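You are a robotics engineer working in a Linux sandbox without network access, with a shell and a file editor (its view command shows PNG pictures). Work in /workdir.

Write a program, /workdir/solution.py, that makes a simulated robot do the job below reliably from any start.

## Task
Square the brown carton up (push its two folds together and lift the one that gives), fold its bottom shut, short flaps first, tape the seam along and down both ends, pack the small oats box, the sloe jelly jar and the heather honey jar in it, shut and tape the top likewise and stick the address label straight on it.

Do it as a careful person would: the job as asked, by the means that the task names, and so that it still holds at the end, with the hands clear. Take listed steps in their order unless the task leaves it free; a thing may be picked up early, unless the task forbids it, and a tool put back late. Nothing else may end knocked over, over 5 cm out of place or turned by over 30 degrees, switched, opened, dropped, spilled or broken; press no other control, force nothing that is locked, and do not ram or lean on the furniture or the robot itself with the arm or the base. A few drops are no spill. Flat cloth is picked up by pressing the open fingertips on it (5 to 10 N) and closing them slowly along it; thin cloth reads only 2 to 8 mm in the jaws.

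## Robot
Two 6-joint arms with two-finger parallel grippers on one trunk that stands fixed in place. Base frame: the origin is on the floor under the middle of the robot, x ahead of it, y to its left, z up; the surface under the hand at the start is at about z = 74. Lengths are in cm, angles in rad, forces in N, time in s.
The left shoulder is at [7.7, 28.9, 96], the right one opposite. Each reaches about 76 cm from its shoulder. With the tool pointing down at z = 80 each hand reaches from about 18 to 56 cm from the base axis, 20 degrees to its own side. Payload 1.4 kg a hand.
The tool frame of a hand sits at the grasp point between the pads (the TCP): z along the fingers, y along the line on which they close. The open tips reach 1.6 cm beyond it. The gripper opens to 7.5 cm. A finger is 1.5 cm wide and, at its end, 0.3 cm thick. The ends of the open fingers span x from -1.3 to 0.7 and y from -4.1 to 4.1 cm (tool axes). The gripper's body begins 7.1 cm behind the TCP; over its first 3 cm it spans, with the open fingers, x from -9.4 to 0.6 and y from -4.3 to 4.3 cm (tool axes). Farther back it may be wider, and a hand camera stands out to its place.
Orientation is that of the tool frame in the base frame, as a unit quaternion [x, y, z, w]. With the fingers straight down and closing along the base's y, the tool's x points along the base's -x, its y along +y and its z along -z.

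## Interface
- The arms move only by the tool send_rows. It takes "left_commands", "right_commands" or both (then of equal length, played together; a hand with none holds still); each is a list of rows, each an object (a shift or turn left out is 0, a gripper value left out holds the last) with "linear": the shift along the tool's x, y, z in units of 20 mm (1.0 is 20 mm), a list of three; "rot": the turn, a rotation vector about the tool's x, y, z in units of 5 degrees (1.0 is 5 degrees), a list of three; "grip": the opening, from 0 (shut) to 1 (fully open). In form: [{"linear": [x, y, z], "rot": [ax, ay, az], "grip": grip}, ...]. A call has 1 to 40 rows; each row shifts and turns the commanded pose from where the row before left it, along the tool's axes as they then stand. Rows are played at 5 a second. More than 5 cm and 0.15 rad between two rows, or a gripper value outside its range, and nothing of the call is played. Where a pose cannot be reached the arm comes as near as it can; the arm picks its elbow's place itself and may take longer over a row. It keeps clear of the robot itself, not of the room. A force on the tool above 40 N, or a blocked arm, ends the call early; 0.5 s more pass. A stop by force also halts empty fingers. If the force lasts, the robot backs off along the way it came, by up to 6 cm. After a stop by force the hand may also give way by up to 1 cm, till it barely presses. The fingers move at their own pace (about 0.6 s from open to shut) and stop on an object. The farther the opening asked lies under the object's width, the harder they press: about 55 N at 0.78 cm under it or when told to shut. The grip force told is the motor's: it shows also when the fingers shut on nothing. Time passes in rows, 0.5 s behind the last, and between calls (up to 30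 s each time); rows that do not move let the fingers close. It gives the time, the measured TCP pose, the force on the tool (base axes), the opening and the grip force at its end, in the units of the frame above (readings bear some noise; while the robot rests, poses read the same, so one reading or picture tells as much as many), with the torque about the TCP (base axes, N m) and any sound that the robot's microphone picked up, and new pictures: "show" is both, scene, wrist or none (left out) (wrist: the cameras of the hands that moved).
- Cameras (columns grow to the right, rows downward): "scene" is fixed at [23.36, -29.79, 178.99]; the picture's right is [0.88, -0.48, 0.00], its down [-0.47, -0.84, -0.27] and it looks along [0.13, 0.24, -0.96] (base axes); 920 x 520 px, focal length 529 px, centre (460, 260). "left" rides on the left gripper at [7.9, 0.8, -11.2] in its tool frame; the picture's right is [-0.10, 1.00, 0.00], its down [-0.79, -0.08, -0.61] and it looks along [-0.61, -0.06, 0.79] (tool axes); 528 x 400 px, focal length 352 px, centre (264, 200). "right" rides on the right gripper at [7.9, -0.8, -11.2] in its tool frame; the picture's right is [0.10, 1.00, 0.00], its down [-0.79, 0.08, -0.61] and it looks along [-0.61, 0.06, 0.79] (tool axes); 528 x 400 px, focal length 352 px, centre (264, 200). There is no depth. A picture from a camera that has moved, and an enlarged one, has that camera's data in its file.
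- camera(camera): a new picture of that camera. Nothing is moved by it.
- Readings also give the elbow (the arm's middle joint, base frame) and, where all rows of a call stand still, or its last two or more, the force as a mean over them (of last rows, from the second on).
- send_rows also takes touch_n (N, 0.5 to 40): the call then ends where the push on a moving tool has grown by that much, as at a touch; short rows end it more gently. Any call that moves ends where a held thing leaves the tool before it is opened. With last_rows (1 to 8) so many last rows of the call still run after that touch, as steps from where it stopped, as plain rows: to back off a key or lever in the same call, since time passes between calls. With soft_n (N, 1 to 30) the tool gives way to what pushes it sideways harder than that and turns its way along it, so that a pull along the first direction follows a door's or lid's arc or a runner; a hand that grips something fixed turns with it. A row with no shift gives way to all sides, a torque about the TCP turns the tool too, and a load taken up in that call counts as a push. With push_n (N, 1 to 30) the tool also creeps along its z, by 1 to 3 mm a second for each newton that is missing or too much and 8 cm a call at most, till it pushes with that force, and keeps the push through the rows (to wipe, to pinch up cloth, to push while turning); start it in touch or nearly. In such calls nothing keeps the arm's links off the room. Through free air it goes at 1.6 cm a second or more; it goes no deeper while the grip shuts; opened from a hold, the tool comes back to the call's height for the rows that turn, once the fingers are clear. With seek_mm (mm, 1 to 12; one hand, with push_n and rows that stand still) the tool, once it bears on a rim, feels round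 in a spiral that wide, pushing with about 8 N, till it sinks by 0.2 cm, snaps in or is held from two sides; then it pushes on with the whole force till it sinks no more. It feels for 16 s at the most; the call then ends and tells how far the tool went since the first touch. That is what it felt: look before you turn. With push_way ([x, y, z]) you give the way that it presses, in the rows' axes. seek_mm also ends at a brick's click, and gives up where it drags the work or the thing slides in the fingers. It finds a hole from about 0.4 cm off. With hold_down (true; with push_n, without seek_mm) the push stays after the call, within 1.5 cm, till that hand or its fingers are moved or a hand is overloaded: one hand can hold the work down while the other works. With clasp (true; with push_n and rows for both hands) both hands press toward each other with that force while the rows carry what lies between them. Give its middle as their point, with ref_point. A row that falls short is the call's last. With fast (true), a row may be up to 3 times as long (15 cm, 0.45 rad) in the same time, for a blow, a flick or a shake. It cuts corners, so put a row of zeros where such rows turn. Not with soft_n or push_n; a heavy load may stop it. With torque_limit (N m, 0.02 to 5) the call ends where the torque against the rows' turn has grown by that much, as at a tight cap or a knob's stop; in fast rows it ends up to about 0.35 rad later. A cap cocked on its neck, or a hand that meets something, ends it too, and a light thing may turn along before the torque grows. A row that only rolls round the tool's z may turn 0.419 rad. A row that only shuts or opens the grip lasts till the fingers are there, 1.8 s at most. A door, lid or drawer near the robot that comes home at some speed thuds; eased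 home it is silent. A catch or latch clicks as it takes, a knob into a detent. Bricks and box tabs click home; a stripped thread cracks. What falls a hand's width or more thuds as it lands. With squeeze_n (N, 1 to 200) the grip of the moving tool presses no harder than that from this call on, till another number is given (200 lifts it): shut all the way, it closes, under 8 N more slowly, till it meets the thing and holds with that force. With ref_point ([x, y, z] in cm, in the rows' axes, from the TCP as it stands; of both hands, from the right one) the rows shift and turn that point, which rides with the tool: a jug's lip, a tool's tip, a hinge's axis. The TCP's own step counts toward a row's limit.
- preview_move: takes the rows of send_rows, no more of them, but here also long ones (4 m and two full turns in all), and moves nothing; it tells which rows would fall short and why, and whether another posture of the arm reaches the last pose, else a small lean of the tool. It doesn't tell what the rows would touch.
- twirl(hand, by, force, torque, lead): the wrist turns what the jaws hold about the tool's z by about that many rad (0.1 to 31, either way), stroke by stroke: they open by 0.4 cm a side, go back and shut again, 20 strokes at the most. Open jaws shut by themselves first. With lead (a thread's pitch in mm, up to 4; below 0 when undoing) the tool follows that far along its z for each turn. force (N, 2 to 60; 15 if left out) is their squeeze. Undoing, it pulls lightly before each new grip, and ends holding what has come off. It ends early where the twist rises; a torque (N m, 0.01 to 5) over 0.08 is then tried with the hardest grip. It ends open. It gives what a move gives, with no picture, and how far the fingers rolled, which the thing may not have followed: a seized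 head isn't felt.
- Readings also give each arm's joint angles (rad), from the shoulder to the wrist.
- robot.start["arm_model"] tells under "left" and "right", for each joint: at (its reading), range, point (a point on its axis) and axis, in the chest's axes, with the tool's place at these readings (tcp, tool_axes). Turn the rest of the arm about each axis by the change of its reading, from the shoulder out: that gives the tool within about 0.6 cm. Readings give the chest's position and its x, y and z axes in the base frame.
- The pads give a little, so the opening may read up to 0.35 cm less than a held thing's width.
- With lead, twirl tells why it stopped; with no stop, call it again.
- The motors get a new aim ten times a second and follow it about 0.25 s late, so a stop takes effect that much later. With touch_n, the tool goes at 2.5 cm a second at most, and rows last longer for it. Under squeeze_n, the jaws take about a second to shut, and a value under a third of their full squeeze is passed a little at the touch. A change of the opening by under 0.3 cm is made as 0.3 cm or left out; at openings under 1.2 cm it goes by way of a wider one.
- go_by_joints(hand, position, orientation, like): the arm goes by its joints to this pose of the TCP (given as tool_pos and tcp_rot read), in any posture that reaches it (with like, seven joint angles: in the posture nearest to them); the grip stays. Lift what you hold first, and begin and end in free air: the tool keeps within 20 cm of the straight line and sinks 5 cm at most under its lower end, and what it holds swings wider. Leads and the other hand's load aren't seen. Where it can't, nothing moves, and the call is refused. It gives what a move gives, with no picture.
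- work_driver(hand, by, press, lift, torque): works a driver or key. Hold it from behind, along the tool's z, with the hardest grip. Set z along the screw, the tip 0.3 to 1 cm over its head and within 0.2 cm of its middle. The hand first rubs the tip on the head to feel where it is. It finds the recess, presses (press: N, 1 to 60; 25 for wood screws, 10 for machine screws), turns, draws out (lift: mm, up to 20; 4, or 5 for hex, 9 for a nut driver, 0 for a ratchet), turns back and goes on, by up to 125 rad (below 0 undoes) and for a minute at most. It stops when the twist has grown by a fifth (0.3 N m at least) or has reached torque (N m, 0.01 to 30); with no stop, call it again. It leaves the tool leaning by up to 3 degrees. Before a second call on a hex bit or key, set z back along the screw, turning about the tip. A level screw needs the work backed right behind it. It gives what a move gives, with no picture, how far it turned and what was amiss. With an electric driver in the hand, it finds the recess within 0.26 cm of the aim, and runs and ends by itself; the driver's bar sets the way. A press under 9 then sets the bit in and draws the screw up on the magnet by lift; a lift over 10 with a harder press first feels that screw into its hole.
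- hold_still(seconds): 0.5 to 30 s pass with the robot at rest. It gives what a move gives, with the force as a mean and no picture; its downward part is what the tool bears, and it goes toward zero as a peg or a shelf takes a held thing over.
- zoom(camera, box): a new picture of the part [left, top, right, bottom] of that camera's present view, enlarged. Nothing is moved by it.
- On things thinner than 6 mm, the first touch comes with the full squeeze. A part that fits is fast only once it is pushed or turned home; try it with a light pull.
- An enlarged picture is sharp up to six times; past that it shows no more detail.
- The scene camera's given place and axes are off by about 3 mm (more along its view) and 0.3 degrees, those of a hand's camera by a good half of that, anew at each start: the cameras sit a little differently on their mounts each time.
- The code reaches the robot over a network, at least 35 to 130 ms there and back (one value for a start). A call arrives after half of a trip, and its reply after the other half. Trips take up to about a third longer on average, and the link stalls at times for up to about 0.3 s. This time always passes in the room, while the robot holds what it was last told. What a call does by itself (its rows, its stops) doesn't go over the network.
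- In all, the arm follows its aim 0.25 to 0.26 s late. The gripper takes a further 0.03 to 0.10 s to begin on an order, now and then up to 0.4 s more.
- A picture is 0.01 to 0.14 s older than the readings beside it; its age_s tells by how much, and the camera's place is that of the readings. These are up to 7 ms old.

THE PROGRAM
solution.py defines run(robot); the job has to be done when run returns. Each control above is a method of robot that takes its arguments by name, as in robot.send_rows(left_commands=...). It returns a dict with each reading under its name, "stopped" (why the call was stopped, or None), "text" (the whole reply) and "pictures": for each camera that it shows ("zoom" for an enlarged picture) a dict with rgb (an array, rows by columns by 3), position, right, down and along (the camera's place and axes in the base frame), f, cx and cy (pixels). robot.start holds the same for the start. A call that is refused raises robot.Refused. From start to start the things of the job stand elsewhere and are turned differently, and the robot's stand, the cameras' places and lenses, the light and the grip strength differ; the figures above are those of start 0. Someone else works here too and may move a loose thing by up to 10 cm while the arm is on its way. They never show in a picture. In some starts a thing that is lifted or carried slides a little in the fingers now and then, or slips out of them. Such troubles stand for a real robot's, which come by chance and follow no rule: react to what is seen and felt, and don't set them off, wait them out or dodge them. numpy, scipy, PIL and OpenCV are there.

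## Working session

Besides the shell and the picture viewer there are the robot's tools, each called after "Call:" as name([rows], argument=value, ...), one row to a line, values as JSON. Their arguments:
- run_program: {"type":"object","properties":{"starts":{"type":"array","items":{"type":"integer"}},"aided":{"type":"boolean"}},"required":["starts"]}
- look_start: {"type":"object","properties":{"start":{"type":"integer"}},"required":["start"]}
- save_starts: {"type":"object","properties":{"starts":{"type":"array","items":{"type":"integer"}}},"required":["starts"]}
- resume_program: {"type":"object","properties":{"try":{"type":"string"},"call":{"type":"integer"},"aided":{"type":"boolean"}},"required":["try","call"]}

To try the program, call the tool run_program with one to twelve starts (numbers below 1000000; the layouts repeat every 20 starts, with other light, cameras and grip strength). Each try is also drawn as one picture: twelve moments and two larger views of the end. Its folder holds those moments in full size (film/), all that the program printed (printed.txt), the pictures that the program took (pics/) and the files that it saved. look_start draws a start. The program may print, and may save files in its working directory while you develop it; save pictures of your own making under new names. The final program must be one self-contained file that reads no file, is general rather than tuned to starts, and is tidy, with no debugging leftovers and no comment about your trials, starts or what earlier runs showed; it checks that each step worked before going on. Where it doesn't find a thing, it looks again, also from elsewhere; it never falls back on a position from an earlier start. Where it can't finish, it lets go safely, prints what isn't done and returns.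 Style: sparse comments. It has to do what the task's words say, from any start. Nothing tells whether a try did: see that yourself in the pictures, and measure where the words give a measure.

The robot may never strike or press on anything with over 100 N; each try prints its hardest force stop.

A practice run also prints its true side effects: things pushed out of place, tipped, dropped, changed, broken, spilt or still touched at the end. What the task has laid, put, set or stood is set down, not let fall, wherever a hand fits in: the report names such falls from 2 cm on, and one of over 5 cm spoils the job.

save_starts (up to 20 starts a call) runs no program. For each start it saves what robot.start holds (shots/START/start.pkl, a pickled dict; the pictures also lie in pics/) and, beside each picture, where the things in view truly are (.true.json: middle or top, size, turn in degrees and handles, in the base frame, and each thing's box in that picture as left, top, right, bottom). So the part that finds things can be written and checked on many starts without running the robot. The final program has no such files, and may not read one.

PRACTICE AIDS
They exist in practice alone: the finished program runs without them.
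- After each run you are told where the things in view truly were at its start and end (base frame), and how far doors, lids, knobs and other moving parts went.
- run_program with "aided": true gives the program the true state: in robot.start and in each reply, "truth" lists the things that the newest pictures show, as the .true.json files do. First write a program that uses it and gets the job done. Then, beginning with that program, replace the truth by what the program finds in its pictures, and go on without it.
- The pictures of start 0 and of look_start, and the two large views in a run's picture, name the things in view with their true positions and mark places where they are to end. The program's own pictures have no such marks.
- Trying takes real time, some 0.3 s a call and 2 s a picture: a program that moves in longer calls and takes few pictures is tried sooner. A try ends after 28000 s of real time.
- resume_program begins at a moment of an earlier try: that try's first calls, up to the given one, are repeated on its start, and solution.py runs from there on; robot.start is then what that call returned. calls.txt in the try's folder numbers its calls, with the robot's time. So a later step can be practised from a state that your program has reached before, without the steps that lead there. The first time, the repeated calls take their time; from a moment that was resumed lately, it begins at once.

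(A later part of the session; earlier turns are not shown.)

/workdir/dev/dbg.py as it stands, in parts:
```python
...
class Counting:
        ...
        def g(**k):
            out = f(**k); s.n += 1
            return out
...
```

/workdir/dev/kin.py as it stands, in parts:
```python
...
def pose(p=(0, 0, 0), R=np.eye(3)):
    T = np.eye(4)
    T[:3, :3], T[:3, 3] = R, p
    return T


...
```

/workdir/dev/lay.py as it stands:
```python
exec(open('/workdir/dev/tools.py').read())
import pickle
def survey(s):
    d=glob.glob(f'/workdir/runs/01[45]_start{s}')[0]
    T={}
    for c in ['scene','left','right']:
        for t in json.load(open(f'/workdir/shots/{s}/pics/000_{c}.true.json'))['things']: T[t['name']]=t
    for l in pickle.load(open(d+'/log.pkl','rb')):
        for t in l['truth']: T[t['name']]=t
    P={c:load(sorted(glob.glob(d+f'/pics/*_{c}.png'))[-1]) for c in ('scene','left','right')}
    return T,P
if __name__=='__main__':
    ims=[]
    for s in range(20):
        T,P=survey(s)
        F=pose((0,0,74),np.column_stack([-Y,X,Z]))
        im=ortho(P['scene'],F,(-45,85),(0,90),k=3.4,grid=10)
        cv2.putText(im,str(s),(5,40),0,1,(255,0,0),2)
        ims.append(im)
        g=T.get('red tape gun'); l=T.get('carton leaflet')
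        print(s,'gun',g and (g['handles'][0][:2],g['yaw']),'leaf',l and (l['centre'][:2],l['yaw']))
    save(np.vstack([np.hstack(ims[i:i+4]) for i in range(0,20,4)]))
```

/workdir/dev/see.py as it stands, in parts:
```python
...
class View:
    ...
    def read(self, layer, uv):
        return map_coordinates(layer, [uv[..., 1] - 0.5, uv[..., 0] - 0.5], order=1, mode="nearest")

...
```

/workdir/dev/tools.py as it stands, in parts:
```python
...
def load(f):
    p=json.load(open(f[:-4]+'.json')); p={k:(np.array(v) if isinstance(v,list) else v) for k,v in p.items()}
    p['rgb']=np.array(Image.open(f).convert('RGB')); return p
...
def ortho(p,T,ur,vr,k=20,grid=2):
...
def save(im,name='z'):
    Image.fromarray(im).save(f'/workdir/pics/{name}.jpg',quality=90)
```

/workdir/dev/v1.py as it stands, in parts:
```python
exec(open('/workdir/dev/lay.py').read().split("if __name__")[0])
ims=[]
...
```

```bash
cd /workdir/dev; for f in e21 e24 e26 e27 e29; do echo "#### $f"; cat $f.py; done; python3 -c "
import json
for t in json.load(open('/workdir/shots/7/pics/000_scene.true.json'))['things']: print(t)"
```

```text
#### e21
def run(robot):
    rig, st = begin(robot); at = RESUME['name'] if RESUME else 'start'
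    if at == 'start':
        c,e,n=flat_frame(robot); rig.edge=20; true_things(rig); rig.carton=lying(c,azimuth(e),rad(2))
        rig.travel(**ASIDE,grips={'left':0,'right':0}); rig.look()
        for _ in range(2):
            spot,room = rig.flat_spot(rig.carton, rig.around()); print('spot',room)
            if spot is rig.carton: break
            rig.drag(spot); rig.look(spot)
        c=rig.carton; A,C,e,n=folds(c)
        rig.push_open(); rig.look(lying(A+11*e,azimuth(e),rad(42))); ck(rig,'lying'); at='lying'
        if rig.carton.angle<0.4: return
    if at == 'lying':
        goal = standing((40,-16),rad(-80),12.6,rad(45))
        rig.stand_up(goal); rig.let_go('right',5); rig.look(goal); ck(rig,'stand'); at = 'stand'
    if at == 'stand':
        rig.shear(standing((38,-12),rad(-75),12.6)); ck(rig,'square'); at = 'square'
    if at == 'square':
        rig.let_go('right'); rig.look()
        rig.fold_short('right'); rig.look(rig.carton.but(right=1.5))
        if rig.carton.flaps['right']<1.2: return
        rig.let_go('left'); rig.travel(left=ease('left',pose(-7*rig.carton.a)@rig.aim['left'])); rig.pinch('right','front',8); rig.look()
        rig.fold_short('left'); rig.look(rig.carton.but(left=1.5)); ck(rig,'short'); at = 'short'
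        if rig.carton.flaps['left']<1.2: return
    if at == 'short':
        rig.let_go('right'); rig.travel(left=ease('left',pose(-6*rig.carton.a-8*rig.carton.b)@rig.aim['left'])); rig.look(); rig.fold_long(); rig.look(rig.carton.but(front=0.8,back=0.8)); ck(rig,'long'); at='long'
        if min(rig.carton.flaps['front'],rig.carton.flaps['back'])<0.6: return
    if at == 'long':
        rig.lift_off('left'); rig.hold_shut(-7); rig.look(); rig.lift_off('right'); rig.look(); ck(rig,'held'); at='held'
    if at=='held':
        rig.take_gun(); rig.stroke(); ck(rig,'cut'); rig.put_gun(); rig.look(); others(rig); ck(rig,'put'); at='put'
    if at=='put':
        for k in range(3):
            rig.spin((38,-13), ((rad(105)-azimuth(rig.carton.a))%(2*math.pi))/(3-k))
        rig.look(rig.carton.but(rig.carton.T@pose(R=turn(Z,math.pi)))); ck(rig,'spun'); at='spun'
    if at=='spun':
        rig.hold_shut(-7); rig.take_gun(); rig.stroke(); rig.put_gun(); rig.look(); others(rig); ck(rig,'taped'); snap(rig,rig.carton.o,40)
#### e24
def run(robot):
    rig, st = begin(robot); at = RESUME['name']
    if at=='taped':
        rig.look(); rig.spin((38,-13),rad(-75)-azimuth(rig.carton.a)); rig.carton.lower = dict.fromkeys(HINGE,0.0)
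        rig.tumble((38,-13)); ck(rig,'side')
        if rig.carton.o[2]>84: return
        at='side'
    if at=='side':
        c=rig.carton; rig.look(lying(c.o,azimuth(c.a),rad(90)))
        goal=standing((38,-13),rad(-75),5.45); rig.stand_up(goal); rig.let_go('right',5); rig.look(goal)
        ck(rig,'upright'); at='upright'
        if rig.carton.o[2]>80: return
    if at=='upright':
        rig.flare(); ck(rig,'flared'); rig.travel(**ASIDE); snap(rig,rig.carton.o,40)
#### e26
def run(robot):
    rig, st = begin(robot); at = RESUME['name']; rig.packed=[]; true_things(rig)
    if at=='side':
        c=rig.carton; rig.look(lying(c.o,azimuth(c.a),rad(90)))
        goal=standing((33,-10),rad(-78),5.45); rig.stand_up(goal); rig.let_go('right',5); rig.look(goal)
        if rig.carton.o[2]>80: return
        rig.flare(); ck(rig,'flared'); at='flared'
    if at=='flared':
        rig.travel(right=ASIDE['right']); rig.look()
        for n in GOODS:
            rig.stow(n); rig.packed.append(n); rig.travel(left=ASIDE['left']); rig.look(); goods_in(rig); snap(rig,rig.carton.o,30); ck(rig,n)
        at='honey'
    if at=='honey':
        rig.packed=list(GOODS); [rig.things.pop(n,None) for n in GOODS]
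        rig.rake({'left':165,'right':112}); rig.look(rig.carton.but(left=1.6,right=1.1)); ck(rig,'short'); at='short'
    if at=='short':
        rig.packed=list(GOODS); [rig.things.pop(n,None) for n in GOODS]
        rig.fold_long(); rig.look(rig.carton.but(front=0.8,back=0.8)); ck(rig,'long'); at='long'
        if min(rig.carton.flaps['front'],rig.carton.flaps['back'])<0.6: return
#### e27
def run(robot):
    rig, st = begin(robot); at = RESUME['name']
    rig.packed=list(GOODS); [rig.things.pop(n,None) for n in GOODS]
    if at=='honey':
        rig.pinch('left','front',-6); rig.spread(); rig.let_go('left'); rig.look()
        rig.rake({'left':165,'right':112}); rig.look(rig.carton.but(left=1.6,right=1.1)); ck(rig,'short'); at='short'
        if rig.carton.flaps['left']<1.2 or rig.carton.flaps['right']<0.6: return
    if at=='short':
        rig.fold_long(); rig.look(rig.carton.but(front=0.8,back=0.8)); ck(rig,'long'); at='long'
        if min(rig.carton.flaps['front'],rig.carton.flaps['back'])<0.6: return
    if at == 'long':
        rig.lift_off('left'); rig.hold_shut(-7); rig.look(); rig.lift_off('right'); rig.look(); ck(rig,'held'); at='held'
    if at=='held':
        rig.take_gun(); rig.stroke(); ck(rig,'cut'); rig.put_gun(); rig.look(); others(rig); ck(rig,'put'); at='put'; snap(rig,rig.carton.o,40)
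#### e29
def lab(rig,tag):
    rig.picture('scene'); t=thing(rig,'address label'); f=thing(rig,'label feeder'); c=rig.carton
    print('  ',tag,'label',t['centre'],t['size'],t['yaw'],t['tilt'],t['foot_top_z'],'in carton',np.round(apply(inv(c.T),t['centre']),1),'feeder',f['centre'],f['yaw'])
def nip(p,way,tilt,deep=0.0):
    z=way*math.cos(rad(tilt))-Z*math.sin(rad(tilt))
    return tip(p+deep*z,axes(z,x=np.cross(way,Z)))
def run(robot):
    rig, st = begin(robot); at=RESUME['name']; c=rig.look()
    t=thing(rig,'address label'); way=heading(rad(t['yaw']+90)); end=vec(*t['centre'])-5.7*way
    rig.things.pop('address label',None)
    if at=='put':
        T=nip(end+1.6*way,way,30)
        print(why('left',T,rig.around('feeder')+c.blocks(),4.0))
        rig.travel(left=pose(-5*way+6*Z+2*np.cross(way,Z))@T,right=ASIDE['right'],grips={'left':5.0,'right':0}); rig.picture('left')
        rig.go('left',pose(-4*way+1*Z)@T,speed=8); rig.settle('left',pose(-4*way+1*Z)@T); rig.picture('left'); ck(rig,'near',T); 
        rig.go('left',pose(-1*way)@T,speed=5); rig.settle('left',pose(-1*way)@T); rig.picture('left'); snap(rig,end,24); lab(rig,'before')

    if at=='near':
        T=pose((0.5,-0.1,-1.1))@st
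        rig.go('left',pose(-1*way)@T,grip=3.0,speed=5); rig.go('left',T,speed=4); rig.settle('left',T); rig.picture('left')
        rig.jaws('left',0,squeeze_n=20); show(rig,'shut',('left',)); rig.picture('left'); lab(rig,'shut')
        for back,up in ((1,1.5),(3,3),(6,5),(10,8)):
            rig.go('left',pose(-back*way+up*Z)@T,speed=4); show(rig,'pull',('left',)); rig.picture('left'); lab(rig,'pull')
        snap(rig,end,30); ck(rig,'got',T)

    if at=='got':
        c=rig.carton=standing(c.o,rad(-85),5.2).but(front=1.57,back=1.57,left=1.57,right=1.57); rig.carton.lower=dict(c.flaps); top=HINGE['front']+BOARD
        P=lambda a,u:c.o+a*c.a-3.3*c.b+(top+u)*Z
        arc=lambda d:nip(P(5.7-10.6*math.cos(rad(d)),10.6*math.sin(rad(d))+0.4),c.a,30)
        rig.travel(left=backed(arc(45),0,4)); rig.picture('left'); lab(rig,'over')
        for d in (45,35,22,10,0):
            rig.go('left',arc(d),speed=4); rig.settle('left',arc(d),tries=1); lab(rig,d)
            if d in (35,10,0): rig.picture('left')
        snap(rig,P(0,0),24); ck(rig,'laid')
        R=leaning(c,'right',25); F=lambda a,u,f=0:pushing('right',touching(P(a,u),R,-Z),-f*Z)
        rig.travel(right=F(3.5,4)); rig.go('right',[F(3.5,0.5),F(3.5,0,6),F(-1,0,6)],speed=5); show(rig,'wiped'); lab(rig,'wiped'); snap(rig,P(0,0),24); ck(rig,'wiped')
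        rig.go('left',backed(rig.aim['left'],0,0.5),grip=1.3,rest=3); rig.picture('left'); lab(rig,'open')
        for k in (1.5,2.5):
            rig.shift('left',-k*c.a,speed=3); rig.picture('left'); lab(rig,'back')
        rig.shift('left',-5*c.a+4*Z); snap(rig,P(0,0),24)
        rig.go('right',[F(-5.3,0,6),F(-5.3,3)],speed=5); lab(rig,'end'); rig.travel(**ASIDE); lab(rig,'end'); snap(rig,P(0,0),24)
{'name': 'brown carton', 'centre': [38.3, -16.7, 74.2], 'size': [22.0, 10.1, 0.4], 'yaw': -110.0, 'tilt': 0, 'foot_top_z': [74.0, 74.3]}
{'name': 'small oats box', 'centre': [46.3, 27.3, 75.8], 'size': [9.0, 5.0, 3.6], 'yaw': 80.0, 'tilt': 0, 'foot_top_z': [74.0, 77.6], 'box': [330, 273, 339, 282]}
{'name': 'brown carton inside', 'top': [34.1, -15.2, 81.8], 'size': [20.8, 13.8], 'yaw': -110.0}
{'name': 'sloe jelly jar', 'centre': [28.2, 15.1, 77.1], 'size': [5.2, 5.2, 6.2], 'yaw': -118.0, 'tilt': 0, 'foot_top_z': [74.0, 80.2], 'box': [385, 291, 408, 315]}
{'name': 'heather honey jar', 'centre': [23.0, 27.1, 77.1], 'size': [5.2, 5.2, 6.2], 'yaw': 69.0, 'tilt': 0, 'foot_top_z': [74.0, 80.2], 'box': [363, 339, 381, 362]}
{'name': 'address label', 'centre': [45.1, 9.6, 81.5], 'size': [7.6, 11.4, 0.0], 'yaw': -124.0, 'tilt': 0, 'foot_top_z': [81.4, 81.6], 'box': [358, 211, 389, 256]}
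{'name': 'brown carton left bottom flap', 'centre': [31.5, -10.5, 74.8], 'handles': [[27.9, -11.8, 74.9]], 'moves': 'turns', 'axis': [-0.34, -0.94, 0.03], 'pivot': [35.1, -11.8, 74.8], 'now': 0.0, 'shut_open': [90.0, 0.0], 'box': [439, 216, 500, 258]}
{'name': 'brown carton front bottom flap', 'centre': [29.9, -13.7, 74.2], 'handles': [[28.3, -9.3, 74.2]], 'moves': 'turns', 'axis': [0.34, 0.94, 0.0], 'pivot': [33.5, -15.0, 74.2], 'now': 0.0, 'shut_open': [90.0, 0.0], 'box': [448, 218, 525, 260]}
{'name': 'brown carton left wall', 'centre': [39.5, -13.4, 74.8], 'moves': 'turns', 'axis': [-0.94, 0.34, 0.0], 'pivot': [36.9, -20.4, 74.9], 'now': 2.0, 'shut_open': [90.0, 0.0], 'box': [428, 188, 491, 233]}
{'name': 'label feeder', 'centre': [47.3, 8.1, 77.7], 'size': [12.0, 11.8, 7.5], 'yaw': -124.0, 'tilt': 0, 'foot_top_z': [74.0, 81.5], 'box': [349, 202, 401, 253]}
{'name': 'brown carton back bottom flap', 'centre': [24.8, -27.8, 75.1], 'handles': [[20.8, -30.1, 75.1]], 'moves': 'turns', 'axis': [-0.34, -0.94, 0.0], 'pivot': [28.4, -29.1, 75.1], 'now': 0.0, 'shut_open': [90.0, 0.0], 'box': [493, 194, 577, 242]}
{'name': 'brown carton back wall', 'centre': [33.2, -30.8, 75.1], 'moves': 'turns', 'axis': [-0.94, 0.34, 0.0], 'pivot': [29.5, -41.1, 74.9], 'now': 178.0, 'shut_open': [90.0, 0.0], 'box': [483, 162, 568, 217]}
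{'name': 'brown carton left top flap', 'centre': [47.5, -16.3, 74.8], 'handles': [[50.3, -17.3, 74.8]], 'moves': 'turns', 'axis': [0.34, 0.94, -0.03], 'pivot': [43.9, -15.0, 74.8], 'now': 0.0, 'shut_open': [90.0, 0.0], 'box': [421, 172, 473, 202]}
{'name': 'brown carton front top flap', 'centre': [46.6, -19.7, 74.2], 'handles': [[49.4, -20.7, 74.2]], 'moves': 'turns', 'axis': [-0.34, -0.94, 0.0], 'pivot': [43.0, -18.4, 74.2], 'now': 0.0, 'shut_open': [90.0, 0.0]}
{'name': 'brown carton back top flap', 'centre': [41.6, -33.8, 75.1], 'handles': [[44.4, -34.8, 75.1]], 'moves': 'turns', 'axis': [0.34, 0.94, 0.0], 'pivot': [38.0, -32.5, 75.1], 'now': 0.0, 'shut_open': [90.0, 0.0], 'box': [501, 147, 553, 173]}
```

```bash
cd /workdir/dev; cat > t1.py <<'E'
exec(open('/workdir/dev/lay.py').read().split("if __name__")[0])
ims=[]
for s in range(20):
    T,P=survey(s)
    F=pose((0,0,74),np.column_stack([-Y,X,Z]))
    im=ortho(P['scene'],F,(-55,85),(0,95),k=3.5,grid=10)
    cv2.putText(im,str(s),(5,40),0,1,(255,0,0),2)
    ims.append(im)
    f=T['label feeder']; l=T.get('carton leaflet'); g=T['red tape gun']
    print(s,'feed',f['centre'][:2],f['yaw'],'leaf',l and (l['centre'][:2],l['yaw']),'gun',g['handles'][0][:2],g['yaw'])
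save(np.vstack([np.hstack(ims[i:i+4]) for i in range(0,20,4)]))
E
python3 t1.py
```

```text
0 feed [53.2, 16.7] -59.0 leaf None gun [37.8, -59.8] -5.0
1 feed [46.7, 1.6] -84.0 leaf ([71.9, -32.1], -77.0) gun [34.9, -65.3] -11.0
2 feed [47.2, 20.4] -109.0 leaf ([67.3, -13.8], -94.0) gun [30.8, -59.7] 24.0
3 feed [49.0, 24.3] -107.0 leaf None gun [42.8, -58.1] 23.0
4 feed [50.8, 8.7] -104.0 leaf ([67.5, -23.6], -76.0) gun [33.8, -67.7] 31.0Traceback (most recent call last):
  File "/workdir/dev/t1.py", line 9, in <module>
    f=T['label feeder']; l=T.get('carton leaflet'); g=T['red tape gun']
      ~^^^^^^^^^^^^^^^^
KeyError: 'label feeder'
```

View /workdir/pics/z.jpg

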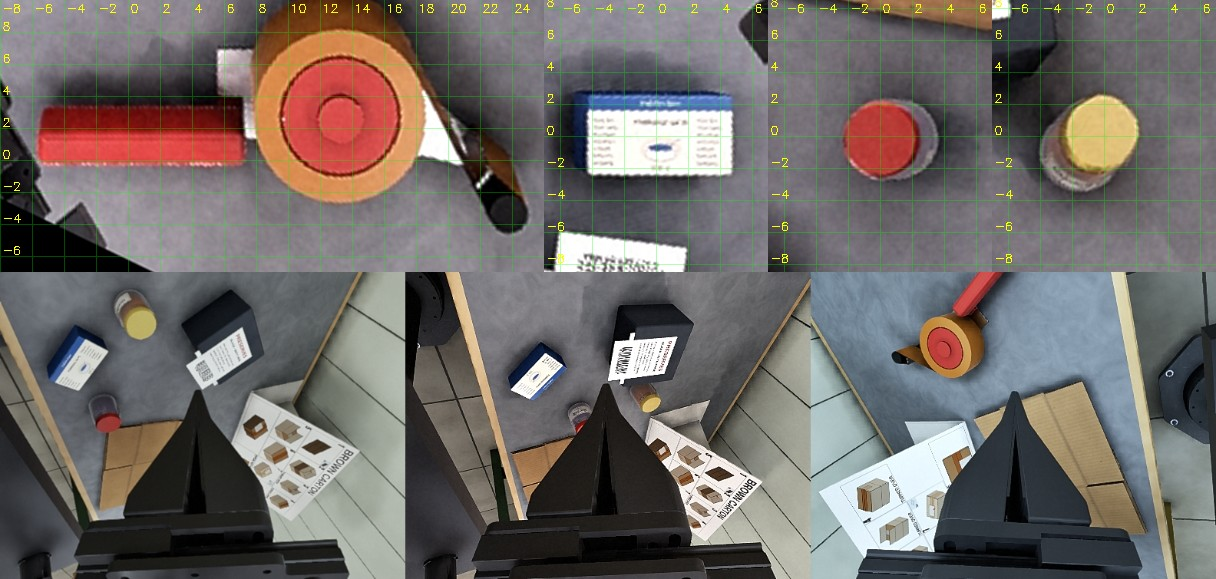

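```bash
cd /workdir/dev; sed -i "s/f=T\['label feeder'\]/f=T.get('label feeder') or T['address label']/; s/g=T\['red tape gun'\]/g=T.get('red tape gun')/; s/'gun',g\['handles'\]\[0\]\[:2\],g\['yaw'\]/'gun',g and (g['handles'][0][:2],g['yaw'])/; s/f=T.get('label feeder') or T\['address label'\]/f=T.get('label feeder') or T.get('address label') or {'centre':[0,0],'yaw':0}/" t1.py; python3 t1.py | tail -15
```

```text
5 feed [51.1, 2.1] -78.0 leaf ([63.5, -31.6], -90.0) gun ([31.0, -68.5], 15.0)
6 feed [57.1, 16.9] -126.0 leaf None gun ([30.3, -54.8], 18.0)
7 feed [47.3, 8.1] -124.0 leaf None gun ([35.7, -57.9], 24.0)
8 feed [61.9, 13.7] -55.0 leaf None gun None
9 feed [57.9, 7.4] -96.0 leaf None gun ([40.7, -68.8], 31.0)
10 feed [54.3, -3.1] -71.0 leaf ([63.1, -34.4], -92.0) gun ([29.6, -66.8], 2.0)
11 feed [59.4, 24.1] -103.0 leaf None gun ([34.9, -44.6], 12.0)
12 feed [58.0, 17.8] -78.0 leaf None gun None
13 feed [53.2, 17.4] -91.0 leaf ([74.1, -27.2], -85.0) gun ([35.8, -63.9], 11.0)
14 feed [65.4, 13.0] -90.0 leaf None gun ([45.8, -61.5], 10.0)
15 feed [66.3, 4.3] -84.0 leaf None gun ([39.9, -65.5], 19.0)
16 feed [60.5, 15.1] -83.0 leaf None gun None
17 feed [52.8, 3.0] -90.0 leaf None gun ([35.8, -71.4], 10.0)
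18 feed [53.9, 18.5] -62.0 leaf ([68.9, -29.4], -89.0) gun ([32.1, -61.5], 19.0)
19 feed [57.8, 8.0] -90.0 leaf None gun ([40.8, -66.4], 10.0)
```

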